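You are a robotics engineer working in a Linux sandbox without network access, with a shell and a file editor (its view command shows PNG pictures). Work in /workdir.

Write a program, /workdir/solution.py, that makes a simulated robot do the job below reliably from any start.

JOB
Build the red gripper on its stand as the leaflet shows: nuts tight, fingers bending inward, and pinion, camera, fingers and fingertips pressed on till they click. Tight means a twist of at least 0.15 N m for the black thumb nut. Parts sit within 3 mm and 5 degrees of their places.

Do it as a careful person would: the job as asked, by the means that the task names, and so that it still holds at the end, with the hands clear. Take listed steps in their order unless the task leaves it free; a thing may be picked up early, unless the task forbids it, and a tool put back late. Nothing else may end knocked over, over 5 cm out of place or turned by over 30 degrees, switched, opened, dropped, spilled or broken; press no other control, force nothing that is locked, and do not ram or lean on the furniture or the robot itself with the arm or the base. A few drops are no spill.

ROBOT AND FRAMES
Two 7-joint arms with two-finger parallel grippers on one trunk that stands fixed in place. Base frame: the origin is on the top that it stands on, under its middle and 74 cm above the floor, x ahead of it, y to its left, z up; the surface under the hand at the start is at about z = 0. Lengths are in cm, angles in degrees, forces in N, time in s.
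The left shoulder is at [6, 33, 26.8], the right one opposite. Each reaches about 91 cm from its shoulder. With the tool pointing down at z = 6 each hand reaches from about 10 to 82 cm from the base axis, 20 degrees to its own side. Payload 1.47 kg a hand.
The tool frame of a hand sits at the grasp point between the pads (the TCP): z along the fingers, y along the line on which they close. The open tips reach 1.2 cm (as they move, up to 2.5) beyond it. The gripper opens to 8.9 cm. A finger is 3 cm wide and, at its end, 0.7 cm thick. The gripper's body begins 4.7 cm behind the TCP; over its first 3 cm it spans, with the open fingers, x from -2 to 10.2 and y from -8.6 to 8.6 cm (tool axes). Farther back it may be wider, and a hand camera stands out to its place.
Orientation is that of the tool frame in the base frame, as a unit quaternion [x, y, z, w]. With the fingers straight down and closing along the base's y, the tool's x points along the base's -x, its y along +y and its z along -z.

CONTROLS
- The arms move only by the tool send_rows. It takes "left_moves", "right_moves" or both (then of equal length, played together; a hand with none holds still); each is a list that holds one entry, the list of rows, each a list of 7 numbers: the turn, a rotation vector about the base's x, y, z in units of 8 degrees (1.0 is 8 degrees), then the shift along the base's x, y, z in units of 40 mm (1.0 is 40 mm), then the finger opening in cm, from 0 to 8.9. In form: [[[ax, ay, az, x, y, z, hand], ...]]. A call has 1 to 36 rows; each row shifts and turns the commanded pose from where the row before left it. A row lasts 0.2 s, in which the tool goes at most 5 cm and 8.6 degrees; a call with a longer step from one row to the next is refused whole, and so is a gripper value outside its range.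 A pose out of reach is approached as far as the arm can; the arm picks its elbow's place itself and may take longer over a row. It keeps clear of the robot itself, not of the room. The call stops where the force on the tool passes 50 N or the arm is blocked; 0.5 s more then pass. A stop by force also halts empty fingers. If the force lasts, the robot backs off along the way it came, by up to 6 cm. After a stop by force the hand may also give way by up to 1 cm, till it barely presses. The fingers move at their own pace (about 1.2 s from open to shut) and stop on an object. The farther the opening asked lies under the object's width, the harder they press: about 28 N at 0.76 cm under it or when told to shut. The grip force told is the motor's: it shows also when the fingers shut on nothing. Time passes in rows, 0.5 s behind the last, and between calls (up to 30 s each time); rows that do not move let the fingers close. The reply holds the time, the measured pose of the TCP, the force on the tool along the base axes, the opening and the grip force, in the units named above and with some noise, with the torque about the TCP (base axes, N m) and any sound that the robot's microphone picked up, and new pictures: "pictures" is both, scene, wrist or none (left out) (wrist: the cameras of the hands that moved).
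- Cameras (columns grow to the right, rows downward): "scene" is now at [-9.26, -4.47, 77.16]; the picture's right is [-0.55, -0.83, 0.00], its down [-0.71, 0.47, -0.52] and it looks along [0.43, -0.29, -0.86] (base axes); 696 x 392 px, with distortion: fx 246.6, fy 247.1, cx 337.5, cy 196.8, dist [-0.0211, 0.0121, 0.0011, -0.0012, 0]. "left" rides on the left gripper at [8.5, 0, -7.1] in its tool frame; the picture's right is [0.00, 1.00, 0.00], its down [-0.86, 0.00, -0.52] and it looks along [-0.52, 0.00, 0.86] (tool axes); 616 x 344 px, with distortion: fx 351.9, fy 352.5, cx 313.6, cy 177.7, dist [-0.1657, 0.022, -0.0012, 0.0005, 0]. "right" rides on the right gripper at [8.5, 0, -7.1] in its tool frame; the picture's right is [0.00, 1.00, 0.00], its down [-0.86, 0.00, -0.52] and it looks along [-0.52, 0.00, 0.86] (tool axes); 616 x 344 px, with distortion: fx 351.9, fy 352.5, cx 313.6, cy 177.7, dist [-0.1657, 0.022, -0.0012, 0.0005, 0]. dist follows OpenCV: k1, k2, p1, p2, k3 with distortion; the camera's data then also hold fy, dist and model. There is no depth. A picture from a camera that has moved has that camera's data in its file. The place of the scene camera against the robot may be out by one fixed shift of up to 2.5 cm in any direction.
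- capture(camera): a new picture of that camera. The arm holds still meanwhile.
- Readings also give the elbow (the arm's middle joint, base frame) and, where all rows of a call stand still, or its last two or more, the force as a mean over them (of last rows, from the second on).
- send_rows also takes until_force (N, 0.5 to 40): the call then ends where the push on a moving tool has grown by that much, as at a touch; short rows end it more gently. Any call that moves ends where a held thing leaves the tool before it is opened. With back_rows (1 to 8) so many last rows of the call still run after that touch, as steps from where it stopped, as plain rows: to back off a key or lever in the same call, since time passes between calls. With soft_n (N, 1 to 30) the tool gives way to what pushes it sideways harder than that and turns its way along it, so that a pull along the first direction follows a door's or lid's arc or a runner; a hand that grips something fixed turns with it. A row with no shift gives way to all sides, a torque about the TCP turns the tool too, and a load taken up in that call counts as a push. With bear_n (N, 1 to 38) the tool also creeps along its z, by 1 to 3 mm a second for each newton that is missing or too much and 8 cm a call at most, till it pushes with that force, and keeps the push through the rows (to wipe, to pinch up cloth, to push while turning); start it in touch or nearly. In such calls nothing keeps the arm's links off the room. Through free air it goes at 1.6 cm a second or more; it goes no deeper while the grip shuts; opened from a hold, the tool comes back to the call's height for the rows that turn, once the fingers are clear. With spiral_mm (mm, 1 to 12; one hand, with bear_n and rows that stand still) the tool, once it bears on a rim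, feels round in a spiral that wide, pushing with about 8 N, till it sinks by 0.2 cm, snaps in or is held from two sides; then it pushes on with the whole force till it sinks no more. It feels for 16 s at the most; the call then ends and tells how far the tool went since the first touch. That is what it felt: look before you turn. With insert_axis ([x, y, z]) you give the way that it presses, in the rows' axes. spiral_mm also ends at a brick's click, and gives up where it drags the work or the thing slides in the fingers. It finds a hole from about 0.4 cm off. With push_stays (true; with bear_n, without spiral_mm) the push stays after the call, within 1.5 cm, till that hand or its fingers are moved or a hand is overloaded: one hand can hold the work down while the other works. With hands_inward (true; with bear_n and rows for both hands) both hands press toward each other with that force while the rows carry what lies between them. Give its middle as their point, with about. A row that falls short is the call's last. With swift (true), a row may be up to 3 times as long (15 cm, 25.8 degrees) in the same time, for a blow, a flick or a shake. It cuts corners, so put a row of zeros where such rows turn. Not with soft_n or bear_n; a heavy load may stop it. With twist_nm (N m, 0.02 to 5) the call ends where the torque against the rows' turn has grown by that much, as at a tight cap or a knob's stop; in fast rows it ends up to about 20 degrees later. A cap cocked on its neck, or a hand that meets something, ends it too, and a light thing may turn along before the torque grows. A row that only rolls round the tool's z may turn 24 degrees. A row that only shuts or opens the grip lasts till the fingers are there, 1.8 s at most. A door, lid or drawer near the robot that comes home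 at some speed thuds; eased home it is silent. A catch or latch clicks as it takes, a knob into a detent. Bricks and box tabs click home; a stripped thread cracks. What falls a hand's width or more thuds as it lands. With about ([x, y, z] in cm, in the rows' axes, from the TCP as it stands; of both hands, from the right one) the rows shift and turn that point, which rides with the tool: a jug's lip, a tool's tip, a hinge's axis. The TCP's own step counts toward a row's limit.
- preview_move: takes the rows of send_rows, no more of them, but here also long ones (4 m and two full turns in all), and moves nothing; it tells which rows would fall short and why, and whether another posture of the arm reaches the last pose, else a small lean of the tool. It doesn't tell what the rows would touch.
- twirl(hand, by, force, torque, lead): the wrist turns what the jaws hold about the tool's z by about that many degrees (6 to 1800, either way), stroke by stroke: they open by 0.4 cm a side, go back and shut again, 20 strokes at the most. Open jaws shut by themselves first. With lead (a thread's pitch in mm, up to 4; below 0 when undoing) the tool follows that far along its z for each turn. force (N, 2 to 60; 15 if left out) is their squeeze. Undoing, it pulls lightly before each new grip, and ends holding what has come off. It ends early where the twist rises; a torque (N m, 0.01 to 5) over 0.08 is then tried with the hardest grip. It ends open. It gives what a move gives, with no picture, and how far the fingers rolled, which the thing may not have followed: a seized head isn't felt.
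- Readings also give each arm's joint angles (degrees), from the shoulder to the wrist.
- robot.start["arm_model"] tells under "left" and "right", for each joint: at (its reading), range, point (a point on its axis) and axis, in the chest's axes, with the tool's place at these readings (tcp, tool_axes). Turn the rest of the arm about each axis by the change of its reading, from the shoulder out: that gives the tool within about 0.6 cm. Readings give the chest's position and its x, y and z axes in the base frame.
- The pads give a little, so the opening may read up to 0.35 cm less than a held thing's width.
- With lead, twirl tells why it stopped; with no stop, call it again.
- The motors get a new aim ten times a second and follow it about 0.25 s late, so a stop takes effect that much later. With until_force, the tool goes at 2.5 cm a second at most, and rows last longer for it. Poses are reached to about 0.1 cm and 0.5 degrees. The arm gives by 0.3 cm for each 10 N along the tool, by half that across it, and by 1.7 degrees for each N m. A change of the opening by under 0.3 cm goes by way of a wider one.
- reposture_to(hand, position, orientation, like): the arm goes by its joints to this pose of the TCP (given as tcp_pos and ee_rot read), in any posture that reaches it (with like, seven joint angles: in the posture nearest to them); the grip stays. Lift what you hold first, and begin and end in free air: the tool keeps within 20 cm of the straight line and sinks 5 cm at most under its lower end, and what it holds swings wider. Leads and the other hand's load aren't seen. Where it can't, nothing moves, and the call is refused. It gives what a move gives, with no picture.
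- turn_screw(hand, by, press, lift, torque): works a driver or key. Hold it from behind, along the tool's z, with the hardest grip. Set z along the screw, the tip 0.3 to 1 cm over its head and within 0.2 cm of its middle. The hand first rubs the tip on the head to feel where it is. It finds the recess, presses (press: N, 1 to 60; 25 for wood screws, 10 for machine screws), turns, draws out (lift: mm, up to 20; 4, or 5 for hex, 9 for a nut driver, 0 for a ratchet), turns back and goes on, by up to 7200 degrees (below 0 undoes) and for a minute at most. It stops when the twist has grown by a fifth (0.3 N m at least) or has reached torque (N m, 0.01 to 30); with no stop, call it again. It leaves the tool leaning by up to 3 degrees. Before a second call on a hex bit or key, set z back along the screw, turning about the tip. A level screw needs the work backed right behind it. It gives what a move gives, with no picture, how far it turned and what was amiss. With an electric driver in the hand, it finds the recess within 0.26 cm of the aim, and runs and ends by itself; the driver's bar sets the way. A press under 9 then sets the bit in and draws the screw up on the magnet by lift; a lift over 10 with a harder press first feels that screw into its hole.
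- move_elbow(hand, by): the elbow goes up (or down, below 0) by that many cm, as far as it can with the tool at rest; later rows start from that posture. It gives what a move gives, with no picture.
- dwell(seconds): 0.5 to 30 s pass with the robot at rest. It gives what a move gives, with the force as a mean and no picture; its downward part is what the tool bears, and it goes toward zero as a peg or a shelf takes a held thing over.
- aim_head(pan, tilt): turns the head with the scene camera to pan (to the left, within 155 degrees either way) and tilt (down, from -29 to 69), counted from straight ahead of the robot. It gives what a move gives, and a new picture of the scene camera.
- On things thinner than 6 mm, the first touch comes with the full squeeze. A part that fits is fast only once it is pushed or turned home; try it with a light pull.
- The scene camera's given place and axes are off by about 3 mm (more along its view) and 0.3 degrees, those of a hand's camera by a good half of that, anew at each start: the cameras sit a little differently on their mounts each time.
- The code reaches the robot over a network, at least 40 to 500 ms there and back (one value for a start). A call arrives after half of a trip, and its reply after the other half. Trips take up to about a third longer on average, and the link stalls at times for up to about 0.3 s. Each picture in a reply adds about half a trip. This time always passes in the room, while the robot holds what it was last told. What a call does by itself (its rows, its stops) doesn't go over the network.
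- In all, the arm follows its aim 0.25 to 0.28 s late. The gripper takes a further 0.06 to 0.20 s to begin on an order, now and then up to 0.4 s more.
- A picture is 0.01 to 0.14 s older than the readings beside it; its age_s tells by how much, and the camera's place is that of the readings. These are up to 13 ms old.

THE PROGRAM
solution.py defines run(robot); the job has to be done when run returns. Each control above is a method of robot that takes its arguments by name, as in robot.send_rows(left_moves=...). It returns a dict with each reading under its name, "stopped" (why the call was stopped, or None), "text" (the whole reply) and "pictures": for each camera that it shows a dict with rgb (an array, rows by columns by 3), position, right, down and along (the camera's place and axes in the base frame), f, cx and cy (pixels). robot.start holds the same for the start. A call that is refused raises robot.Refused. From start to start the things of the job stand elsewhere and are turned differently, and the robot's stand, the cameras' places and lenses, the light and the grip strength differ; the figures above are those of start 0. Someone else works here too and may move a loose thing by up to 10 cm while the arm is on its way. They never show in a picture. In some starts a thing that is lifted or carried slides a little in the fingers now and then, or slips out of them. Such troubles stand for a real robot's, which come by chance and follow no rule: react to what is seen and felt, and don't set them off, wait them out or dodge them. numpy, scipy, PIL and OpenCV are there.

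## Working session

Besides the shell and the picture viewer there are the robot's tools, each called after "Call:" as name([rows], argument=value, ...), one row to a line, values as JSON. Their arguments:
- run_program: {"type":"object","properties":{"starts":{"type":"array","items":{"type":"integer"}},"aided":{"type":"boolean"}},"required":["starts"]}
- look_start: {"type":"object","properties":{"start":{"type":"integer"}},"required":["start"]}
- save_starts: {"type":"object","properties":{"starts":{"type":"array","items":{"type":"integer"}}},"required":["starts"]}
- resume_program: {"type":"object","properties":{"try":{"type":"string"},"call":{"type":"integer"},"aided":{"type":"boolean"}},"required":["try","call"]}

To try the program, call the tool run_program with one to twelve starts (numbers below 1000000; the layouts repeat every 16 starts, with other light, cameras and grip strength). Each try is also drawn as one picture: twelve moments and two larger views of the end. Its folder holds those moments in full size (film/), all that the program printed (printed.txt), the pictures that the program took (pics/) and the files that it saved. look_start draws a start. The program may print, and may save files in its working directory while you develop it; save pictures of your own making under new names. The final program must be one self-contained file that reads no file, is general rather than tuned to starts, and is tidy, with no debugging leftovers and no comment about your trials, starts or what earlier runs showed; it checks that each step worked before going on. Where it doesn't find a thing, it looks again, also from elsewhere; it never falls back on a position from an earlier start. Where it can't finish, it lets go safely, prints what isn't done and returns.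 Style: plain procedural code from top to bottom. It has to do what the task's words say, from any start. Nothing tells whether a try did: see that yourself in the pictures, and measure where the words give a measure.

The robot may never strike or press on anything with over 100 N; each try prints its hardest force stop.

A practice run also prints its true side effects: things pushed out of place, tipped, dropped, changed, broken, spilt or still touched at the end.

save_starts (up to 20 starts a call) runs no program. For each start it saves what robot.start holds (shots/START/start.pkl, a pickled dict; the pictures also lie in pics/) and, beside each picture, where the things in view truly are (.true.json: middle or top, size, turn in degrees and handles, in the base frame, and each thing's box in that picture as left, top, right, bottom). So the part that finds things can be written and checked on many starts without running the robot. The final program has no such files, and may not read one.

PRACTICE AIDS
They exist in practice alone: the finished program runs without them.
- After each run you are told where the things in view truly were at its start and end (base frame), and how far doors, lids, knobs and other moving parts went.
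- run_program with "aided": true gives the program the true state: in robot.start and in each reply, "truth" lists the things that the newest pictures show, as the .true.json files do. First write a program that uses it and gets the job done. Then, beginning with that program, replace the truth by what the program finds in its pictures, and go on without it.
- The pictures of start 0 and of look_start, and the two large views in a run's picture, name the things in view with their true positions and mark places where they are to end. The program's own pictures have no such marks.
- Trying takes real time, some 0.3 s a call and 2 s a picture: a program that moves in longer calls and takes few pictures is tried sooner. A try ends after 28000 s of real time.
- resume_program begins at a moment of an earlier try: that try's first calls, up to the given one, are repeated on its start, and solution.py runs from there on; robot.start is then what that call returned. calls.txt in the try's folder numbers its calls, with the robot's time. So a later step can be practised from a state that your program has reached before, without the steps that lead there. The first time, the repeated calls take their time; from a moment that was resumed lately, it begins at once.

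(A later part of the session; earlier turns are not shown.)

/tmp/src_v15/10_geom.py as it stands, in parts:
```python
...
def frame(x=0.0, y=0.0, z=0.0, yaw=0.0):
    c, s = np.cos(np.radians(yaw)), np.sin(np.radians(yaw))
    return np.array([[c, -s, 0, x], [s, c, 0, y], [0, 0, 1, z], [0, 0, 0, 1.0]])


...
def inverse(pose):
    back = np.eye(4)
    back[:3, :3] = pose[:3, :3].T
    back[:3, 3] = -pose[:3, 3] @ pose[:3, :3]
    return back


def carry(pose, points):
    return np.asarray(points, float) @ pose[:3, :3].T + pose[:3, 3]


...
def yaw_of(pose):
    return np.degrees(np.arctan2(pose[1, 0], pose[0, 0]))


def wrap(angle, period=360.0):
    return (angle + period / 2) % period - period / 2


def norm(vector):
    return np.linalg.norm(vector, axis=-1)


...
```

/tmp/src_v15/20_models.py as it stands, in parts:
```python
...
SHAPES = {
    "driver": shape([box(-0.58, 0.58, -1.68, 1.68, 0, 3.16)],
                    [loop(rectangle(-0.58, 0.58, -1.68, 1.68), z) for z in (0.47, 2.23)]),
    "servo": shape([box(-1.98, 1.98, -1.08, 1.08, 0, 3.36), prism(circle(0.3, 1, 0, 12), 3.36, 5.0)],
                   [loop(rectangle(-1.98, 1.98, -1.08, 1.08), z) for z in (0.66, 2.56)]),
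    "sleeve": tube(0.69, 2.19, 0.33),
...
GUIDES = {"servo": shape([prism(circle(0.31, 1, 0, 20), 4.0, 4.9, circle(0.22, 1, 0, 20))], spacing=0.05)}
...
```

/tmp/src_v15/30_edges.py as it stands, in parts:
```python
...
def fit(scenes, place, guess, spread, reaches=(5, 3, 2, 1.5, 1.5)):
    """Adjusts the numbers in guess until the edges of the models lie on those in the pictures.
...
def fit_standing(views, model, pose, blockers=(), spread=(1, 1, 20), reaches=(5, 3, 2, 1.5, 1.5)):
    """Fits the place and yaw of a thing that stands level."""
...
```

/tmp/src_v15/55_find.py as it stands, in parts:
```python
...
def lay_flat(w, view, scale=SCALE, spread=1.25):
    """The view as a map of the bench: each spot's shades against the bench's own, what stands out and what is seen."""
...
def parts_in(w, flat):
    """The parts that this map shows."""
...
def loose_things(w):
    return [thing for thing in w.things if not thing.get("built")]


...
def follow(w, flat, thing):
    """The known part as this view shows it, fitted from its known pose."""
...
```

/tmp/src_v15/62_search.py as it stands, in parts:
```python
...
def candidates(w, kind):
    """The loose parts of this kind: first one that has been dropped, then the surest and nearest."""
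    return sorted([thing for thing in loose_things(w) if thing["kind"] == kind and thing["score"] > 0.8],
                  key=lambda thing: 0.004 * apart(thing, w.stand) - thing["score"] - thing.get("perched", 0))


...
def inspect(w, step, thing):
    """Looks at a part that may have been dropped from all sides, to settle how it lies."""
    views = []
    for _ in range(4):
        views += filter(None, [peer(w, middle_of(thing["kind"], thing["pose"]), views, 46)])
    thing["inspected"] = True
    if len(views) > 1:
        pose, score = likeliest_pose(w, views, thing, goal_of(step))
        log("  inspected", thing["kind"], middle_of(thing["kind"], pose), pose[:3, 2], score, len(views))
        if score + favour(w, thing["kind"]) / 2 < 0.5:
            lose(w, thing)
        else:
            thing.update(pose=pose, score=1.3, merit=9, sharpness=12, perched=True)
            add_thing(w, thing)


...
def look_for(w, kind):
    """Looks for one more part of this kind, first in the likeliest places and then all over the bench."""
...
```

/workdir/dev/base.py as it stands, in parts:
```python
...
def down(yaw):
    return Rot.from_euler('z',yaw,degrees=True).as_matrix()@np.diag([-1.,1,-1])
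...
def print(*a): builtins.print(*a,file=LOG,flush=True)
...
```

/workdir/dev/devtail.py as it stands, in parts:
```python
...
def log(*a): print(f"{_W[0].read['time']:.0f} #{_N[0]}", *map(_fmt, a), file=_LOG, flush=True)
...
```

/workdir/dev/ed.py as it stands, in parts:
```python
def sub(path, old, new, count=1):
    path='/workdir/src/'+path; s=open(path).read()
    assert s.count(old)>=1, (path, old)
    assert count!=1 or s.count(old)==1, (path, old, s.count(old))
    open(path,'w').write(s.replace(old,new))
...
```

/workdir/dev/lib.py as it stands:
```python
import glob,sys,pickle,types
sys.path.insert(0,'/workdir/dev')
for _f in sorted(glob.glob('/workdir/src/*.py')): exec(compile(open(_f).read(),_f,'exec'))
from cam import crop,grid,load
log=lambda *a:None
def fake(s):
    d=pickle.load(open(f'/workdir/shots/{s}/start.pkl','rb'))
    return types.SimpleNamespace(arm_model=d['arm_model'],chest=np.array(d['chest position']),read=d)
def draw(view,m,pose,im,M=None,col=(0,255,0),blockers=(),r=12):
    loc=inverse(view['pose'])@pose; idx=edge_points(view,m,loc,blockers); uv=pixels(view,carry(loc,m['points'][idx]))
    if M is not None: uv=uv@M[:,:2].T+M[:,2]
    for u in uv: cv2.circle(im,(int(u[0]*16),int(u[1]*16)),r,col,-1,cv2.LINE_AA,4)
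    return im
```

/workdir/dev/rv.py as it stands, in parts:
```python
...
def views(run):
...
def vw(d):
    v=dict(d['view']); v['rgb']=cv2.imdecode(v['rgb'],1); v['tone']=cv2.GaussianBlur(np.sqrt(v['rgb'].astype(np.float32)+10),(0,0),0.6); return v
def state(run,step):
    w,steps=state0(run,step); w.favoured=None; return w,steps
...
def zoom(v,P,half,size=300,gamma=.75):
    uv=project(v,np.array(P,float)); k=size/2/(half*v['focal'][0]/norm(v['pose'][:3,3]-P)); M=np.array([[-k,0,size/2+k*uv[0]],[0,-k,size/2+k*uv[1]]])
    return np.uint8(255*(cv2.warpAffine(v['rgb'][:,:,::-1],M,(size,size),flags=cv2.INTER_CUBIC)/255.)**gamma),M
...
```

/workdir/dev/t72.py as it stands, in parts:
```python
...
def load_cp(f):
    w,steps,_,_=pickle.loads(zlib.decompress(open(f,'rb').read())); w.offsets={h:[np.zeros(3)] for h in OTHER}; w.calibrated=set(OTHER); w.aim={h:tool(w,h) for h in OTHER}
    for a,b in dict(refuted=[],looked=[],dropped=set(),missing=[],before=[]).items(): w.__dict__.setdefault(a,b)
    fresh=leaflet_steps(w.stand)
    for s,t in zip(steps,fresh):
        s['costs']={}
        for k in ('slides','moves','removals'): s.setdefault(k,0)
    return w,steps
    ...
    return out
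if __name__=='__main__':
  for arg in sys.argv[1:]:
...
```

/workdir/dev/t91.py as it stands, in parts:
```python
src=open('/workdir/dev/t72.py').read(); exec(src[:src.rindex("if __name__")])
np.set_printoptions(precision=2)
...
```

```bash
cd /workdir; cat src/62_search.py | sed -n '/^def suspects/,$p'; head -12 runs/039_start253/log.txt | cut -c1-200; cat > /tmp/q.py <<'EOF'
src=open('/workdir/dev/t72.py').read(); exec(src[:src.rindex("if __name__")])
for st in (0,8,9):
  w,steps=load_cp(glob.glob(f'/workdir/runs/039_start253/cp{st}_*')[0]); print(st,w.bounds.tolist(),yaw_of(w.bench))
  for t in loose_things(w):
    if t['kind']=='slider' or norm(t['pose'][:2,3]-[27.1,-57.7])<6: print('  ',t['kind'],t['pose'][:3,3],round(yaw_of(t['pose'])),t['score'],t.get('merit'),t.get('sharpness'),t.get('scores'))
for r in (244,255):
 for st in (0,1):
  w,steps=load_cp(glob.glob(f'/workdir/runs/039_start{r}/cp{st}_*')[0])
  for t in loose_things(w):
    if t['kind']=='servo': print(r,st,t['kind'],t['pose'][:3,3],round(yaw_of(t['pose'])),t['score'],t.get('merit'),t.get('sharpness'),t.get('scores'))
EOF
python3 /tmp/q.py
```

```text
def suspects(w, kind):
    """The places where a missing part of this kind may be, each with a rank: the lower, the likelier."""
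    hints = [place for lost, place in w.hints[::-1] if lost == kind]
    spots = [(0.2 * age - 0.5, place) for age, place in enumerate(hints)]
    spots += [(rank + 0.7, place + frame(yaw=yaw)[:3, 0] * 9) for rank, place in spots for yaw in range(0, 360, 90)]
    spots += [(0.9 - thing["scores"].get(kind, 0) + 0.4 * (thing["sharpness"] > 14), thing["pose"][:3, 3])
              for thing in loose_things(w) if thing["scores"].get(kind, 0) > 0.5 and not among(thing, candidates(w, kind))]
    size = np.ptp(SHAPES[kind]["corners"], axis=0).max()
    spots += [(0.3 + abs(np.log(norm((lump["high"] - lump["low"])[:2]) / (1.4 * size + 2))) / 2,
               (lump["high"] + lump["low"]) / [2, 2, np.inf]) for lump in w.clutter]
    cells = bench_cells(w)
    unseen = morph(w.ground == 0, cv2.MORPH_OPEN, 3)[tuple(np.int32((cells[:, :2] - GRID[0, 0, :2]) * 2).T)]
    spots += [(0.5, cell) for cell in cells[unseen]]
    remote = lambda place: min([norm((place - hint)[:2]) / 25 for hint in hints] or [norm(place[:2] - w.stand["pose"][:2, 3]) / 70])
    return [(rank + remote(place), place) for rank, place in spots if on_bench(w, place)]


def think_again(w, kind):
    """Where a whole search has been in vain: gives up all doubts, and looks anew at what has been turned down."""
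    w.hints += [(kind, middle_of(kind, thing["pose"])) for thing in w.refuted if thing["kind"] == kind][::-1]
    w.favoured, w.refuted, w.looked, w.shunned = kind, [], [], []
    w.dropped.add(kind)
    look_for(w, kind)


def look_for(w, kind):
    """Looks for one more part of this kind, first in the likeliest places and then all over the bench."""
    known, views, guess = min(len(candidates(w, kind)), w.wanted.count(kind) - 1), [], None
    w.tipped.add(kind)
    for view in check_stand(w, kind) if kind in w.dropped else ():
        notice(w, view)
    for _ in range(18):
        if len(candidates(w, kind)) > known:
            return True
        ranks = suspects(w, kind) + [(-1.7, guess)] * (guess is not None)
        ranks = [(rank + 0.8 * sum(norm((place - other)[:2]) < 4 for other in w.looked), place) for rank, place in ranks]
        if not ranks:
            break
        place = min(ranks, key=lambda pair: pair[0])[1]
        view = peer(w, place, views)
        w.looked.append(place)
        log("  peer", kind, place, view is not None)
        if view:
            views.append(view)
            notice(w, view)
            if kind in w.dropped and len(views) > 1 and len(candidates(w, kind)) <= known:
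                guess = find_astray(w, kind, views[-6:], [hint for lost, hint in w.hints if lost == kind] + [place])
    if len(candidates(w, kind)) > known:
        return True
    for view in sweep(w, 20, bench_cells(w), (0, 90, -90, 160), 4):
        notice(w, view)
        if len(candidates(w, kind)) > known:
            return True
    return False
82 #34 calibrate right 3 [-0.04   0.034 -0.037  0.039 -0.14  -0.075  0.032 -0.168  0.053] (0.770 0.697) [ 29.528 -27.967   0.   ]
82 #34 === STEP 0 driver cpu 45.408
82 #34 fetch driver right [ 38.944 -23.528] 0.000 1.479 (0 0 0 0 0) [  16   -2    0  155    0   26 -145] True 6.816 1.175
98 #43   seen (([ 38.797 -23.615] 1.371 0.771))
104 #44   down False [ 0.049 -0.072  0.076]
105 #45   grip 1.180 27.800 (0.000 -0.600 0.400)
105 #46   load driver [-0.011  0.01  -0.    -0.    -0.    -0.11 ] 0.524
107 #47 bring [ 29.363 -31.594  16.633] [  3 -32   0 175   0  36   3] 3.672 0.659
111 #49   stand [ 29.337 -28.006   0.003] [ 0.007 -0.023  0.003  0.003 -0.001  0.018] 0.734
111 #49   load driver [-0.001 -0.    -0.    -0.    -0.     0.   ] 0.431
112 #51   stand [ 29.325 -27.993   0.032] [-0.013 -0.011  0.032  0.004 -0.002 -0.068] 0.664
112 #51   load driver [ 0.003  0.     0.     0.    -0.    -0.   ] 0.414
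0 [[-140.32464421419334, -3.4262765987262354], [45.736507111712534, 77.08375125019225]] -90.0
   slider [ 9.2 -7.5  0. ] 63 1.2469343081600952 1.648606084077586 6.966871036699631 {'pinion': np.float64(0.7728626133127917), 'slider': np.float64(1.2469343081600952), 'brass nut': np.float64(0.6813894529169894)}
8 [[-140.32464421419334, -3.4262765987262354], [45.736507111712534, 77.08375125019225]] -90.0
   slider [ 9.  -7.5  0. ] 63 1.1992024587669456 1.8364919254721035 16.391578668206314 {'pinion': np.float64(0.5383693829819005), 'slider': np.float64(1.1992024587669456), 'brass nut': np.float64(0.500281223491056)}
9 [[-140.32464421419334, -3.4262765987262354], [45.736507111712534, 77.08375125019225]] -90.0
244 0 servo [21.  -0.7  0. ] -135 1.1619182573167959 1.519617641015247 7.307975347938051 {'driver': np.float64(0.5610294897201185), 'servo': np.float64(1.1619182573167959), 'nut': np.float64(0.053521680219611234), 'camera': np.float64(0.24064028681973076), 'fingertip': np.float64(0.6818127709189)}
244 1 servo [21.  -0.7  0. ] -135 1.1619182573167959 1.519617641015247 7.307975347938051 {'driver': np.float64(0.5610294897201185), 'servo': np.float64(1.1619182573167959), 'nut': np.float64(0.053521680219611234), 'camera': np.float64(0.24064028681973076), 'fingertip': np.float64(0.6818127709189)}
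255 0 servo [29.8  3.2  0. ] 175 1.2600551442538293 1.603067324635098 6.720487215250749 {'driver': np.float64(0.6030029948649811), 'servo': np.float64(1.2600551442538293), 'nut': np.float64(0.23011175492981928), 'camera': np.float64(0.254672844861989), 'fingertip': np.float64(0.887608081979427)}
255 1 servo [29.8  3.2  0. ] 175 1.2600551442538293 1.603067324635098 6.720487215250749 {'driver': np.float64(0.6030029948649811), 'servo': np.float64(1.2600551442538293), 'nut': np.float64(0.23011175492981928), 'camera': np.float64(0.254672844861989), 'fingertip': np.float64(0.887608081979427)}
```

```bash
cd /workdir; cat src/50_bench.py; grep -n "^def " src/55_find.py; sed -n '/^def learn_bench/,/^def /p' src/55_find.py; cat dev/t85.py
```

```text
# ---------------------------------------------------------------- the bench, the wall and the leaflets

def shades(rgb, blur):
    """Brightness and two colour differences, all as logarithms."""
    red, green, blue = np.moveaxis(np.log(cv2.GaussianBlur(rgb.astype(np.float32), (0, 0), blur) + 8), -1, 0)
    return np.dstack([(red + green + blue) / 3, blue - red, green - (red + blue) / 2])


def past_arms(view, points):
    """Which of these points aren't behind an arm in a picture of the head's camera."""
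    eye = view["pose"][:3, 3]
    rays = (points - eye) / norm(points - eye)[..., None]
    return np.all([(norm(np.cross(ball[:3] - eye, rays)) > ball[3]) | (rays @ (ball[:3] - eye) < 0) for ball in view.get("arms", ())], axis=0)


def find_bench(w):
    """The bench's frame (y toward the wall) and its bounds, from the head's camera."""
    pictures = [w.robot.start["pictures"]["scene"]]
    pictures += [order(w, "aim_head", pan=pan, tilt=62)["pictures"]["scene"] for pan in (60, -60, 0)]
    w.overviews = [overview(w, picture) for picture in pictures]
    grid = np.dstack([*np.mgrid[-70:131, -140:141], np.zeros((201, 281))])
    front = (norm(grid - [15, 0, 0]) < 25) & (grid[..., 0] > 3)
    spots = [project(view, grid) for view in w.overviews]
    maps = [sample(shades(view["rgb"], 1.2), at) for view, at in zip(w.overviews, spots)]
    seen = [in_picture(view, at) & (carry(inverse(view["pose"]), grid)[..., 2] > 20) & past_arms(view, grid) & (shade[..., 0] < 5.45)
            for view, at, shade in zip(w.overviews, spots, maps)]
    near = np.vstack([shade[front & inside] for shade, inside in zip(maps, seen)])
    colour = np.median(near[near[:, 1] > np.percentile(near[:, 1], 55)], axis=0)
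    w.bench_shade = {None: colour}
    votes = sum(inside * np.where((np.abs(shade - colour) < [0.55, 0.11, 0.05]).all(-1), 1, -0.6)
                for shade, inside in zip(maps, seen))
    top = cv2.morphologyEx(np.uint8(votes > 0), cv2.MORPH_OPEN, np.ones((3, 3), np.uint8))
    labels, stats = cv2.connectedComponentsWithStats(cv2.dilate(top, np.ones((5, 5), np.uint8)))[1:3]
    points = grid[(top > 0) & (stats[labels, cv2.CC_STAT_AREA] > 500)]
    points = points + np.random.default_rng(0).uniform(-0.5, 0.5, points.shape)
    yaws = np.arange(-170, -10, 0.5)
    rows = [np.histogram(points @ frame(yaw=yaw)[:3, 1], np.arange(-200, 200))[0] for yaw in yaws]
    w.bench = frame(yaw=yaws[(np.diff(rows) ** 2).sum(1).argmax()])
    w.bounds = np.percentile(carry(inverse(w.bench), points)[:, :2], [0.15, 99.85], axis=0)
    w.fixed.append(obstacle(box(-300, 300, w.bounds[1, 1] - 2, 400, -10, 300), w.bench))


def on_bench(w, points, margin=0.0):
    local = carry(inverse(w.bench), points)[..., :2]
    return ((local > w.bounds[0] + margin) & (local < w.bounds[1] - margin)).all(-1)


def clear_sight(w, view, points):
    """Which of these points the view shows, not hidden by the fingers, the robot or the leaflets."""
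    local = carry(inverse(view["pose"]), points)
    shown = in_picture(view, pixels(view, local), 12) & (local[:, 2] > 3) & (np.abs(local[:, :2]).max(1) < 1.3 * local[:, 2])
    for planes, pose in view["blockers"]:
        back = inverse(pose)
        shown[shown] = ~hidden(planes, carry(back, local[shown]), back[:3, 3], 0.5)
    shown[shown] = ~hidden([thing["planes"] for thing in w.fixed], points[shown], view["pose"][:3, 3], 0.5)
    return shown


def viewpoints(w, hand, height, turns):
    """Free poses from which the hand's camera looks steeply down, with the arm's angles."""
    poses = np.array([frame(*SHOULDERS[hand], height, bearing) @ frame(radius, 0, 0, 180 + turn) @ DOWN @ nudge(turn=(0, 18, 0))
                      for bearing in range(-150, 151, 15) for radius in (26, 36, 46, 56, 66) for turn in turns])
    poses = poses[on_bench(w, poses[:, :3, 3], -12)]
    angles, spare = postures(w, hand, poses)
    poses, angles = poses[spare > 4], angles[spare > 4]
    obstacles = surroundings(w)
    free = np.minimum(gaps(arm_balls(w, hand, angles)[1][:, 1:], obstacles), gaps(placed_balls(poses, hand_balls(WIDE)), obstacles)) > 2.5
    return list(zip(poses[free], angles[free]))


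def outlooks(w, hand, height, cells, turns):
    """The hand's viewpoints at this height, each with those of the cells that it shows from above."""
    blank = dict(make_view(w.robot.start["pictures"][hand], np.eye(4)), blockers=[(finger_solids(WIDE), inverse(MOUNT))])
    options = []
    for pose, angles in viewpoints(w, hand, height, turns):
        eye = pose @ MOUNT
        steep = norm(cells[:, :2] - eye[:2, 3]) < 0.9 * eye[2, 3]
        steep[steep] = clear_sight(w, dict(blank, pose=eye), cells[steep])
        options.append((pose, angles, steep))
    return options


def sweep(w, height, cells, turns=(0, 80, -80), enough=8):
    """Looks down on these cells of the bench with both hands, while a view would show enough new ones; yields each view."""
    options = {hand: outlooks(w, hand, height, cells, turns) for hand in OTHER}
    wanted, hand = np.ones(len(cells), bool), w.busy or "left"
    own = {hand: (norm(cells[:, :2] - SHOULDERS[hand]) < norm(cells[:, :2] - SHOULDERS[OTHER[hand]]) + 10) for hand in OTHER}
    for hand, share in ((hand, own[hand]), (OTHER[hand], True), (hand, True)):
        while options[hand]:
            gains = np.array([(steep & wanted & share).sum() for pose, angles, steep in options[hand]])
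            effort = np.array([np.abs((angles - joints(w, hand)) * [1, 1, 1, 1, 1, 1, 0.5]).max() for pose, angles, steep in options[hand]])
            if gains.max() < enough:
                break
            pose, angles, steep = options[hand].pop((gains / (120 + effort) * (gains >= enough)).argmax())
            use_arm(w, hand)
            if travel(w, hand, pose, angles):
                wanted &= ~steep
                yield look(w, hand)


def bench_cells(w):
    """Points 3 cm apart all over that part of the bench which the arms can reach."""
    cells = np.dstack([*np.mgrid[-70:100:3, -110:111:3], np.full((57, 74), 1.0)]).reshape(-1, 3)
    reach = np.min([norm(cells[:, :2] - shoulder) for shoulder in SHOULDERS.values()], axis=0)
    return cells[on_bench(w, cells, 1) & (reach < 76) & (depth_in([thing["planes"] for thing in w.fixed], cells) > 1)]
6:def shadow_of(solid, eye):
12:def paint(mask, low, scale, outlines):
18:def grown(mask, size):
22:def smoothed(values, weight, size):
31:def open_bench(w, view, points):
42:def morph(mask, how, size):
46:def tints_of(light, blue, green):
54:def lay_flat(w, view, scale=SCALE, spread=1.25):
97:def stand_drift(w, view):
105:def on_map(flat, layer, points):
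111:def learn_bench(w, views):
122:def covered_map(w, layers):
132:def covered_rectangles(w, points, covered, length, depth, yaws, count):
148:def find_leaflets(w, views):
157:def find_stand(w, views):
171:def weight_centre(kind):
175:def resting_poses(kind):
198:def outlines_of(kind, pose, eye):
202:def middle_of(kind, pose):
207:def sure_outlines(kind, pose, eye):
214:def likeness(patch, kind, pose):
225:def placings(patch, kind, rest):
256:def markings(flat, kind, pose, trust=1.0):
284:def favour(w, kind):
289:def name_blob(w, flat, blob):
318:def cover_of(flat, kind, pose):
324:def parts_in(w, flat):
346:def add_thing(w, thing):
352:def forget(w, thing):
356:def among(thing, things):
360:def loose_things(w):
364:def built_things(w):
368:def note_clutter(w, flat):
385:def follow(w, flat, thing):
398:def merit_of(part):
403:def apart(first, second):
407:def lies_in(first, second):
413:def enter(w, part, fresh):
427:def notice(w, view):
def learn_bench(w, views):
    """The bench's colour in each hand's camera, and where its painted line runs, so that neither is taken for a thing."""
    for hand in OTHER:
        pictures = [view["rgb"] for view in views if view["hand"] == hand] + [w.robot.start["pictures"][hand]["rgb"]]
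        shade = np.vstack([shades(rgb, 1.5)[::4, ::4].reshape(-1, 3) for rgb in pictures])
        w.bench_shade[hand] = np.median(shade[shade[:, 1] >= np.percentile(shade[:, 1], 75)], axis=0)
    across = np.concatenate([lay_flat(w, view, 3)["pale"] for view in views])
    counts, edges = np.histogram(across, np.arange(w.bounds[0, 1], w.bounds[1, 1], 0.25))
    w.stripe = edges[np.convolve(counts, np.ones(7), "same").argmax()] + 0.125


def covered_map(w, layers):
# find_bench offline on stored head pictures
exec(open('/workdir/dev/rv.py').read().split("if __name__")[0])
import json,re
def pic(f):
    d=json.load(open(f[:-4]+'.json')); d['rgb']=cv2.imread(f)[:,:,::-1].copy(); return d
def bench_of(run):
    fs=sorted(glob.glob(f'/workdir/runs/{run}/pics/*scene.png'))[:4]; P=[pic(f) for f in fs]; it=iter(P[1:])
    w,_=state(run,0); w.fixed=[]; w.robot=types.SimpleNamespace(start={'pictures':{'scene':P[0]}}); w.offsets={h:[np.zeros(3)] for h in OTHER}
    for k,v in re.findall(r'\| ([\w ]+): (\[[^\]]*\])',open(f'/workdir/runs/{run}/texts.txt').readline()):
        if 'axes' not in k: w.read[k]=np.array(eval(v))
    globals()['order']=lambda w,*a,**k:{'pictures':{'scene':next(it)}}
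    find_bench(w); return w
if __name__=='__main__':
    for run in sys.argv[1:] or [r.split('/')[-1] for r in sorted(glob.glob('/workdir/runs/0[23]*'))]:
        if len(glob.glob(f'/workdir/runs/{run}/pics/00[123]_scene.png'))<3 or not glob.glob(f'/workdir/runs/{run}/cp0_*'): continue
        w=bench_of(run); print(run,int(run.split('start')[1])%16,round(yaw_of(w.bench),1),w.bounds.ravel().round(1),w.bench_shade[None].round(2),flush=True)
```

```bash
cd /workdir; sed -n '/^def identify/,$p' src/55_find.py | head -150; ls runs/039_start253/pics | head -5
```

```text
000_left.json
000_left.png
000_right.json
000_right.png
000_scene.json
```

```bash
cd /workdir; sed -n '225,345p;385,448p' src/55_find.py
```

```text
def placings(patch, kind, rest):
    """The few poses of a part, resting in this way, that cover the patch best."""
    upright = rest[2, 2] > 0.99
    yaws = [0] if kind in ROUND and abs(rest[2, 2]) > 0.99 else range(0, 180 if upright and kind in TWO_WAY else 360, 10)
    spot, found = np.argwhere(patch["blob"]).mean(0)[::-1] / SCALE + patch["low"], []
    for yaw in yaws:
        pose = frame(yaw=yaw) @ rest
        middle = middle_of(kind, pose)
        shrink = 1 - middle[2] / patch["eye"][2]
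        pose = frame(*(patch["eye"][:2] + (spot - patch["eye"][:2]) * shrink - middle[:2])) @ pose
        outlines = sure_outlines(kind, pose, patch["eye"])
        shrink = 1 - (2 * middle[2] if kind == "sleeve" else middle[2]) / patch["eye"][2]
        low, high = np.vstack(outlines).min(0) - 0.8, np.vstack(outlines).max(0) + 0.8
        size = np.int32((high - low) * SCALE)[::-1]
        if (size > patch["blob"].shape).any():
            return []
        mask = paint(np.zeros(size, np.uint8), low, SCALE, outlines)
        fringe = np.float32(grown(mask, 5) & ~grown(mask, 1))
        score = (cv2.matchTemplate(patch[kind], np.float32(mask), cv2.TM_CCORR)
                 - 0.5 * cv2.matchTemplate(np.float32(patch["blob"]), fringe, cv2.TM_CCORR)) / mask.sum()
        best, at = cv2.minMaxLoc(score)[1::2]
        found.append((best, frame(*((patch["low"] + np.array(at) / SCALE - low) * shrink)) @ pose))
    peaks = []
    for (before, _), (score, pose), (after, _) in zip(found[-1:] + found, found, found[1:] + found[:1]):
        if score >= max(before, after):
            middle = middle_of(kind, pose)[:2]
            peaks.append((score, frame(*middle, 0, 5 * (after - before) / (2 * score - before - after + 1e-6)) @ frame(*-middle) @ pose))
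    peaks.sort(key=lambda pair: -pair[0])
    return [pose for score, pose in peaks[:4] if score > max(0.3, peaks[0][0] - 0.15)]


def markings(flat, kind, pose, trust=1.0):
    """Above 0 where the picture shows the marks that set this part apart from others of its size, below 0 where not.

    Glare can spoil the marks; trust tells how much it counts that they are missing."""
    view, eye = flat["view"], flat["view"]["pose"][:3, 3]
    light = lambda points: sample(view["light"], project(view, carry(pose, points)))
    tinted = lambda tint, points: on_map(flat, flat["tints"][tint], shadow_of(carry(pose, points), eye)).mean()
    if pose[2, 2] < 0.99:
        return 0.0
    steps = [(np.median(light(first)) - np.median(light(second)), low, high) for first, second, low, high in CONTRASTS.get(kind, ())]
    if kind == "sleeve" and tinted("grey", ring(0.5, 2.19)) < 0.5:
        return -0.7
    if steps:
        misses = sum(min(0.6, 4 * max(0, low - step, step - high)) for step, low, high in steps)
        return 0.2 * (kind == "camera") - trust * misses
    if kind == "pinion":
        teeth = np.abs(np.fft.rfft(light(loop(circle(0.96, corners=96), 0.86))))[16:25].max() / 48
        return np.clip(3 * teeth - 0.1, -0.1 * trust, 0.25)
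    if kind == "driver":
        fins = np.abs(np.fft.rfft(light(np.linspace([0, -1.6, 3.16], [0, 1.6, 3.16], 48))))[7:10].max() / 24
        sides = max(tinted("green", np.linspace([x, -1.4, 1.2], [x, 1.4, 1.2], 9)) for x in (-0.58, 0.58))
        top = tinted("green", np.linspace([0, -1.4, 3.16], [0, 1.4, 3.16], 9))
        return np.clip(3 * fins + 0.7 * sides - 0.2, -0.2 * trust, 0.25) - trust * top
    if kind == "servo":
        return -0.3 * trust * (tinted("dark", loop(rectangle(-1.5, 0, -0.7, 0.7), 3.36)) < 1)
    return 0.0


def favour(w, kind):
    """The benefit of the doubt for a kind of part that a whole search has failed to find."""
    return 0.2 * (kind == w.favoured)


def name_blob(w, flat, blob):
    """The part that explains this blob best, or None."""
    rows, columns = np.nonzero(blob)
    area, margin = len(rows) / SCALE ** 2, int((2.5 + 0.35 * np.sqrt(len(rows)) / SCALE) * SCALE)
    corner = np.array([columns.min(), rows.min()]) - margin
    cut = lambda layer: np.pad(layer, margin)[rows.min():rows.max() + 2 * margin, columns.min():columns.max() + 2 * margin]
    patch = dict(blob=cut(blob), unseen=~cut(flat["bare"] | flat["odd"]), low=flat["low"] + corner / SCALE, eye=flat["view"]["pose"][:3, 3])
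    sharpness = flat["view"]["focal"][0] / norm(flat["points"][blob].mean(0) - patch["eye"])
    best, scores, reaches = None, {}, (max(0.3 * sharpness, 3), max(0.15 * sharpness, 2), 1.5, 1.5)
    for kind in TINTS:
        tinted = np.any([flat["tints"][tint] for tint in TINTS[kind]], axis=0)
        size = np.sort(np.ptp(SHAPES[kind]["corners"], axis=0))
        if tinted[blob].mean() < 0.25 or not 0.2 * size[0] * size[1] < area < 7 * size[1] * size[2] + 6:
            continue
        patch[kind] = np.float32(cut(np.where(flat["odd"], np.where(blob & tinted, 1, 0.1), 0)
                                     + flat["bare"] * (-0.3 if kind in ("sleeve", "driver") else -1)))
        for rest in RESTS[kind] if kind in w.tipped else RESTS[kind][:1]:
            for pose in placings(patch, kind, rest):
                if likeness(patch, kind, pose) < 0.3:
                    continue
                pose, support = fit_standing([flat["view"]], SHAPES[kind], pose, flat["blockers"], reaches=reaches)
                score = (0.5 * likeness(patch, kind, pose) + support + markings(flat, kind, pose) + favour(w, kind)
                         - 0.08 * (rest[2, 2] < 0.99))
                scores[kind] = max(score, scores.get(kind, 0))
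                if best is None or score > best["score"]:
                    best = dict(kind=kind, pose=pose, scores=scores, score=score, support=support, sharpness=sharpness)
    return best


def cover_of(flat, kind, pose):
    """The spots of the map that a part at this pose covers."""
    outlines = outlines_of(kind, pose, flat["view"]["pose"][:3, 3])
    return paint(np.zeros(flat["odd"].shape, np.uint8), flat["low"], flat["scale"], outlines) > 0


def parts_in(w, flat):
    """The parts that this map shows."""
    found, left = [], flat["odd"].copy()
    for _ in range(3):
        count, labels = cv2.connectedComponents(np.uint8(grown(left, 2) | flat["painted"] & grown(left, 7)))
        for label in range(1, count):
            blob = (labels == label) & left
            part = name_blob(w, flat, blob) if blob.sum() > 0.7 * SCALE ** 2 else None
            if part and part["score"] > 0.85 and part["support"] > 0.4:
                left &= ~grown(cover_of(flat, part["kind"], part["pose"]), 4)
                found.append(part)
            else:
                left &= ~blob
        left = morph(left, cv2.MORPH_OPEN, 5)
    return found


# ---------------------------------------------------------------- keeping track of what is where

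GRID = np.dstack([*np.mgrid[-80:110:0.5, -120:120:0.5], np.zeros((380, 480))])


def follow(w, flat, thing):
    """The known part as this view shows it, fitted from its known pose."""
    view, kind = flat["view"], thing["kind"]
    sharpness = view["focal"][0] / norm(thing["pose"][:3, 3] - view["pose"][:3, 3])
    blockers = flat["blockers"] + [(SHAPES[other["kind"]]["planes"], other["pose"]) for other in w.things if other is not thing
                                   and not other.get("built") and norm(other["pose"][:3, 3] - thing["pose"][:3, 3]) < 10]
    pose, support = max((fit_standing([view], SHAPES[kind], thing["pose"], blockers, (1, 1, 10), (reach * sharpness, 4, 3, 2, 1.5))
                         for reach in (0.25, 0.5)), key=lambda pair: pair[1])
    trust = 0.12 if kind == "sleeve" else 0.3 if kind == "servo" or thing["sharpness"] > 11 else 1
    score = 0.35 + support + markings(flat, kind, pose, trust) + favour(w, kind)
    return dict(kind=kind, pose=pose, support=support, score=score, scores={kind: score}, sharpness=sharpness)


def merit_of(part):
    """How much a sighting counts against others in the same place: more for a big part and for a close view."""
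    return part["score"] + 0.025 * min(part["sharpness"], 20) + 0.035 * np.ptp(SHAPES[part["kind"]]["corners"], axis=0).max()


def apart(first, second):
    return norm((middle_of(first["kind"], first["pose"]) - middle_of(second["kind"], second["pose"]))[:2])


def lies_in(first, second):
    """Whether a good share of the first part would be inside the second."""
    points = carry(first["pose"], SHAPES[first["kind"]]["points"]) * [1, 1, 0.3] + [0, 0, 0.2]
    return (depth_in(SHAPES[second["kind"]]["planes"], carry(inverse(second["pose"]), points)) < 0).mean() > 0.2


def enter(w, part, fresh):
    """Adds a sighting to the list of loose things, unless a better one claims its place; fresh are those of the same view."""
    part["score"] -= 0.1 * sum(thing["kind"] == part["kind"] and apart(thing, part) < 1.5
                               and abs(tilt_of(thing["pose"]) - tilt_of(part["pose"])) < 20 for thing in w.refuted)
    part["merit"] = merit_of(part)
    rivals = [thing for thing in loose_things(w) if apart(thing, part) < 1.4
              or apart(thing, part) < 12 and (lies_in(part, thing) or lies_in(thing, part))]
    stale = lambda thing: part["sharpness"] > 14 and thing["kind"] == part["kind"] and not among(thing, fresh)
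    if part["score"] > 0.8 and all(stale(thing) or part["merit"] > thing["merit"] for thing in rivals):
        for thing in rivals:
            forget(w, thing)
        add_thing(w, part)


def notice(w, view):
    """Brings the list of loose things up to date with this view; returns the parts that it shows."""
    flat, found = lay_flat(w, view), []
    for thing in loose_things(w):
        cover = cover_of(flat, thing["kind"], thing["pose"])
        sight = clear_sight(w, view, carry(thing["pose"], SHAPES[thing["kind"]]["corners"])).mean()
        if thing.get("perched") or not cover.any() or sight < (0.45 if thing["kind"] in PLATES else 0.6):
            continue
        part = follow(w, flat, thing) if norm(thing["pose"][:3, 3] - view["pose"][:3, 3]) < 32 else None
        bare = flat["odd"][cover].mean() < 0.15 and (flat["bare"] | flat["painted"])[cover].mean() > 0.6
        if bare and not (part and part["support"] > 0.45):
            forget(w, thing)
            w.hints.append((thing["kind"], thing["pose"][:3, 3]))
        elif part:
            thing["merit"] = min(thing["merit"], merit_of(part) + 0.2)
            if part["sharpness"] > 14:
                found.append(part)
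    found += parts_in(w, flat)
    for part in found:
        enter(w, part, found)
    note_clutter(w, flat)
    return [part for part in found if among(part, w.things)]
```

```bash
cd /workdir; cat > /tmp/q.py <<'EOF'
exec(open('/workdir/dev/rv.py').read().split("if __name__")[0])
ims=[]
for run,n,P in (('039_start244',78,(20.9,-.3,2.5)),('039_start255',74,(29.6,3.1,2.5))):
    v=vw(views(run)[n]); ims.append(zoom(v,P,5,348)[0])
a=[cv2.imread(f) for f in sorted(glob.glob('/workdir/runs/039_start253/pics/*scene.png'))[:4]]
top=np.hstack([cv2.resize(x,(464,261)) for x in a[:3]]); low=np.hstack(ims+[cv2.resize(a[3],(696,348))])
cv2.imwrite('/workdir/v/a.png',np.vstack([top,low]))
EOF
python3 /tmp/q.py; (python3 dev/t85.py $(ls runs | grep 039_) ) 2>&1 | tail -12
```

```text
039_start244 4 -90.0 [-140.3   -9.4   44.1   70.2] [4.65 0.27 0.03]
039_start245 5 -135.0 [-175.5  -26.3   28.7   54.2] [4.81 0.29 0.06]
039_start246 6 -90.5 [-140.4   -3.9   87.8   76.8] [4.86 0.23 0.06]
039_start247 7 -134.5 [-185.2  -26.6   27.6   54.6] [4.75 0.23 0.05]
039_start248 8 -134.5 [-117.3  -26.5   27.    53.7] [4.76 0.22 0.04]
039_start249 9 -89.5 [-134.2   -6.    96.7   75. ] [4.68 0.26 0.04]
039_start250 10 -135.5 [-180.   -25.5   29.    54.3] [4.75 0.11 0.04]
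039_start251 11 -90.0 [-140.3  -10.4   41.4   70.1] [4.79 0.17 0.04]
039_start252 12 -90.0 [-140.1   -5.1   48.2   75.4] [4.83 0.19 0.05]
039_start253 13 -90.0 [-140.3   -3.4   45.7   77.1] [4.73 0.17 0.05]
039_start254 14 -90.0 [-140.2  -14.4   54.    66.2] [4.89 0.25 0.04]
039_start255 15 -135.5 [-138.6  -23.9   28.2   56.3] [5.01 0.18 0.05]
```

View /workdir/v/a.png

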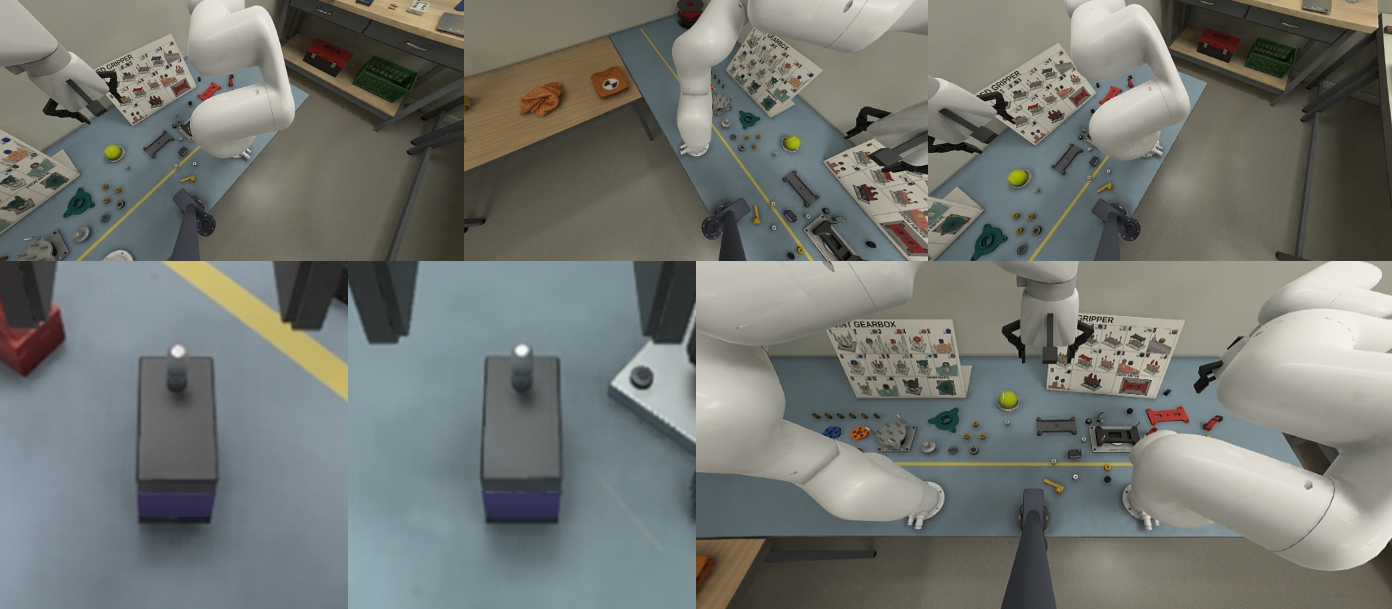

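```bash
cd /workdir; python3 - <<'EOF'
exec(open('/workdir/dev/ed.py').read())
sub('50_bench.py','''    w.bounds = np.percentile(carry(inverse(w.bench), points)[:, :2], [0.15, 99.85], axis=0)
''','''    w.bounds, local = np.percentile(carry(inverse(w.bench), points)[:, :2], [0.15, 99.85], axis=0), carry(inverse(w.bench), grid)
    evidence = np.where(top > 0, 1, -0.1 * (votes < 0)) * (np.abs(local[..., 1] - w.bounds[:, 1].mean()) < np.ptp(w.bounds[:, 1]) / 2)
    for end, side in enumerate((-1, 1)):
        beyond = np.histogram(side * (local[..., 0] - w.bounds[end, 0]), np.arange(70), weights=evidence)[0]
        w.bounds[end, 0] += side * np.cumsum(np.r_[0, beyond - 1]).argmax()
''')
sub('62_search.py','''    w.dropped.add(kind)
    look_for(w, kind)
''','''    w.dropped.add(kind)
    w.bounds[:, 0] += (-15, 15)
    look_for(w, kind)
''')
sub('62_search.py','gives up all doubts, and looks anew at what has been turned down.','gives up all doubts, and looks anew at what has been turned down and farther along.')
EOF
python3 dev/build.py dev; sed -n '/^def fit(/,$p' src/30_edges.py; (python3 dev/t85.py > /tmp/b.txt 2>&1 &); cat > dev/t92.py <<'EOF'
# servo: which end has the shaft?
exec(open('/workdir/dev/rv.py').read().split("if __name__")[0])
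import re
for run in sys.argv[1:]:
    L=open(f'/workdir/runs/{run}/log.txt',errors='ignore').read().split('\n'); k=[i for i,l in enumerate(L) if 'fetch servo' in l][0]
    n=[int(l.split()[1][1:]) for l in L[k:] if '  seen' in l][0]; v=vw(views(run)[n]); w,steps=state(run,1)
    old=candidates(w,'servo')[0]; flat=lay_flat(w,v); f=follow(w,flat,old); P=[p for p in parts_in(w,flat) if p['kind']=='servo']
    out=[]
    for turn in (0,180):
        pose,s=fit_standing([v],SHAPES['servo'],f['pose']@frame(yaw=turn),flat['blockers'],(1,1,10),(6,4,3,2,1.5))
        body=[(SHAPES['servo']['planes'][:1],pose)]
        g=max(fit([(v,GUIDES['servo'],flat['blockers']+body)],lambda m,k:inverse(v['pose'])@pose@frame(*m),np.array([a,0,0,0.]),[.1,.1,1e-4,1e-4])[1] for a in (0,-.15,.15))
        out.append(f'{s:.2f} {g:.2f} {pose[:2,3].round(2)}')
    print(run,f"follow {f['score']:.2f}",[(round(p['score'],2),round(wrap(yaw_of(p['pose'])-yaw_of(old['pose'])))) for p in P],out,flush=True)
EOF
timeout 100 python3 dev/t92.py 039_start244 039_start255 $(ls runs | grep "039_start2\(4[5-9]\|5[0-4]\)"); cat /tmp/b.txt | awk '{print $1,$2,$3,$0}' | cut -d' ' -f1,2,7- | cut -c1-62 | sort -k2,2n | tail -70
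```

```text
def fit(scenes, place, guess, spread, reaches=(5, 3, 2, 1.5, 1.5)):
    """Adjusts the numbers in guess until the edges of the models lie on those in the pictures.

    scenes lists (view, model, blockers); place(numbers, k) gives the model's pose in the k-th camera's frame.
    Returns the numbers and the share of the model's edges that the pictures bear out."""
    numbers, spread = np.array(guess, float), np.array(spread, float)
    support, shown = 0.0, {}
    for stage, reach in enumerate(reaches):
        blocks, misses, weights, lengths = [], [], [], []
        for k, (view, model, blockers) in enumerate(scenes):
            local = place(numbers, k)
            if stage % 2 == 0:
                shown[k] = edge_points(view, model, local, blockers)
            index = shown[k]
            if len(index) < 4:
                continue
            spots, normal, offset, clear = match_edges(view, model, local, index, reach)
            moved = [pixels(view, carry(place(numbers + 1e-3 * unit, k), model["points"][index]))
                     for unit in np.eye(len(numbers))]
            blocks.append(np.einsum("pnj,nj->np", np.array(moved) - spots, normal) * 1e3)
            misses.append(offset)
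            weights.append(clear * model["weights"][index])
            lengths.append(model["weights"][index])
        if not blocks:
            return numbers, 0.0
        slopes, misses, weights = np.vstack(blocks), np.concatenate(misses), np.concatenate(weights)
        step = np.zeros(len(numbers))
        for scale in (reach, 0.5 * reach, 0.35 * reach):
            trust = weights / (1 + ((misses - slopes @ step) / scale) ** 2) ** 2
            step = np.linalg.solve(slopes.T @ (slopes * trust[:, None]) + np.diag(spread ** -2),
                                   slopes.T @ (misses * trust) + (guess - numbers) / spread ** 2)
        numbers += step
        support = (weights * np.exp(-0.5 * ((misses - slopes @ step) / 0.7) ** 2)).sum() / np.concatenate(lengths).sum()
    return numbers, support


def fit_standing(views, model, pose, blockers=(), spread=(1, 1, 20), reaches=(5, 3, 2, 1.5, 1.5)):
    """Fits the place and yaw of a thing that stands level."""
    backs = [inverse(view["pose"]) for view in views]
    moved = lambda n: frame(*(pose[:2, 3] + n[:2]), 0, n[2]) @ frame(*-pose[:2, 3]) @ pose
    numbers, support = fit([(view, model, blockers) for view in views], lambda n, k: backs[k] @ moved(n),
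                           np.zeros(3), spread, reaches)
    return moved(numbers), support


039_start244 follow 1.11 [(np.float64(1.12), 179)] ['0.76 0.47 [20.72 -0.41]', '0.68 0.06 [20.72 -0.41]']
039_start255 follow 0.84 [(np.float64(0.99), 180)] ['0.76 0.54 [29.38  3.11]', '0.65 0.09 [29.37  3.1 ]']
039_start245 follow 1.17 [(np.float64(1.26), 0)] ['0.82 0.51 [47.16 57.14]', '0.72 0.12 [47.16 57.14]']
039_start246 follow 1.05 [(np.float64(1.04), 1)] ['0.70 0.34 [ 15.61 -25.31]', '0.64 0.21 [ 15.61 -25.31]']
039_start247 follow 1.04 [(np.float64(1.08), 0)] ['0.69 0.49 [17.76 19.69]', '0.61 0.04 [17.76 19.69]']
039_start248 follow 1.14 [(np.float64(1.21), -1)] ['0.79 0.55 [58.28 20.18]', '0.68 0.04 [58.28 20.18]']
039_start249 follow 1.08 [(np.float64(1.15), 0)] ['0.73 0.56 [ 11.02 -20.03]', '0.63 0.07 [ 11.03 -20.03]']
039_start250 follow 1.04 [(np.float64(1.03), 179)] ['0.70 0.42 [20.26 32.77]', '0.62 0.05 [20.26 32.77]']
039_start251 follow 1.05 [(np.float64(1.12), 0)] ['0.69 0.52 [ 7.4  50.77]', '0.62 0.08 [ 7.4  50.77]']
039_start252 follow 1.05 [(np.float64(1.12), 0)] ['0.70 0.44 [38.92 33.76]', '0.61 0.10 [38.93 33.75]']
039_start253 follow 1.07 [(np.float64(1.15), 0)] ['0.72 0.42 [ 22.56 -13.35]', '0.63 0.05 [ 22.56 -13.34]']
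039_start254 follow 1.05 [(np.float64(1.11), 0)] ['0.70 0.52 [ 5.73 14.46]', '0.61 0.03 [ 5.73 14.46]']
031_start208 0 [-126.1   -3.4  108.3   76.8] [4.67 0.25 0.03]
036_start224 0 [-125.3   -3.5  108.1   76.1] [4.86 0.14 0.04]
037_start112 0 [-123.2   -4.4  108.    75.1] [4.54 0.16 0.06]
031_start209 1 [-141.    -4.4   48.3   76.3] [4.78 0.26 0.06]
036_start225 1 [-140.    -5.4   49.1   74.4] [4.79 0.12 0.03]
031_start210 2 [-140.8   -6.1   48.3   75. ] [4.69 0.14 0.04]
036_start226 2 [-141.    -4.4   47.3   76.3] [4.95 0.21 0.03]
031_start211 3 [-140.6   -6.2   88.3   74.2] [4.76 0.27 0.03]
036_start227 3 [-140.9   -3.8   90.4   76.7] [4.86 0.18 0.05]
031_start212 4 [-140.9  -10.1   44.3   70.3] [4.84 0.19 0.07]
036_start228 4 [-140.1   -9.4   43.3   71.2] [4.91 0.11 0.04]
031_start213 5 [-179.1  -24.4   27.1   55.4] [5.02 0.15 0.04]
036_start229 5 [-140.8  -24.    29.1   56. ] [4.81 0.22 0.03]
029_start102 6 [-140.    -6.    89.4   74.7] [4.9  0.22 0.06]
031_start214 6 [-140.    -4.3   88.1   77.2] [5.03 0.05 0.05]
036_start230 6 [-140.5   -5.2   87.6   75.6] [4.91 0.21 0.05]
029_start103 7 [-167.   -24.1   28.4   55.7] [4.8  0.18 0.05]
031_start215 7 [-179.3  -26.1   29.3   54.5] [4.86 0.28 0.02]
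036_start231 7 [-175.6  -23.8   26.9   55.7] [4.88 0.24 0.05]
029_start104 8 [-190.3  -23.5   29.1   56.6] [4.8  0.13 0.07]
031_start216 8 [-178.3  -26.    29.9   55.5] [4.83 0.25 0.04]
038_start232 8 [-170.   -24.9   28.3   55. ] [4.83 0.07 0.06]
031_start217 9 [-136.7   -3.9   99.3   77. ] [4.8  0.17 0.05]
038_start233 9 [-136.1   -4.1  100.9   77.1] [4.77 0.28 0.07]
029_start106 10 [-148.5  -25.4   28.6   54.5] [4.69 0.32 0.05]
031_start218 10 [-152.4  -25.    28.4   54.5] [4.78 0.24 0.05]
038_start234 10 [-180.2  -23.    28.3   56.6] [4.84 0.13 0.05]
029_start107 11 [-140.2   -9.3   42.3   71.1] [4.91 0.25 0.06]
031_start219 11 [-140.4  -11.4   44.1   69.5] [4.65 0.27 0.03]
038_start235 11 [-140.8  -10.4   42.4   70.3] [4.85 0.19 0.05]
029_start108 12 [-140.1   -4.7   46.2   75.8] [4.59 0.09 0.05]
036_start220 12 [-140.1   -5.4   49.3   75.2] [4.76 0.19 0.06]
038_start236 12 [-140.9   -5.4   49.1   76. ] [4.78 0.28 0.05]
036_start221 13 [-140.5   -6.1   90.3   75.2] [4.9  0.24 0.06]
037_start109 13 [-140.    -5.6   91.    75.1] [4.82 0.19 0.05]
038_start237 13 [-140.2   -5.4   88.7   75.2] [4.76 0.14 0.04]
036_start222 14 [-140.2  -15.4   51.2   65.3] [4.67 0.09 0.06]
037_start110 14 [-140.   -16.4   53.1   64.2] [4.76 0.23 0.04]
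038_start238 14 [-140.   -14.4   53.2   65.3] [4.93 0.16 0.06]
036_start223 15 [-173.9  -24.2   27.7   55.5] [4.77 0.15 0.03]
037_start111 15 [-157.2  -24.9   28.4   54.3] [4.94 0.23 0.05]
```

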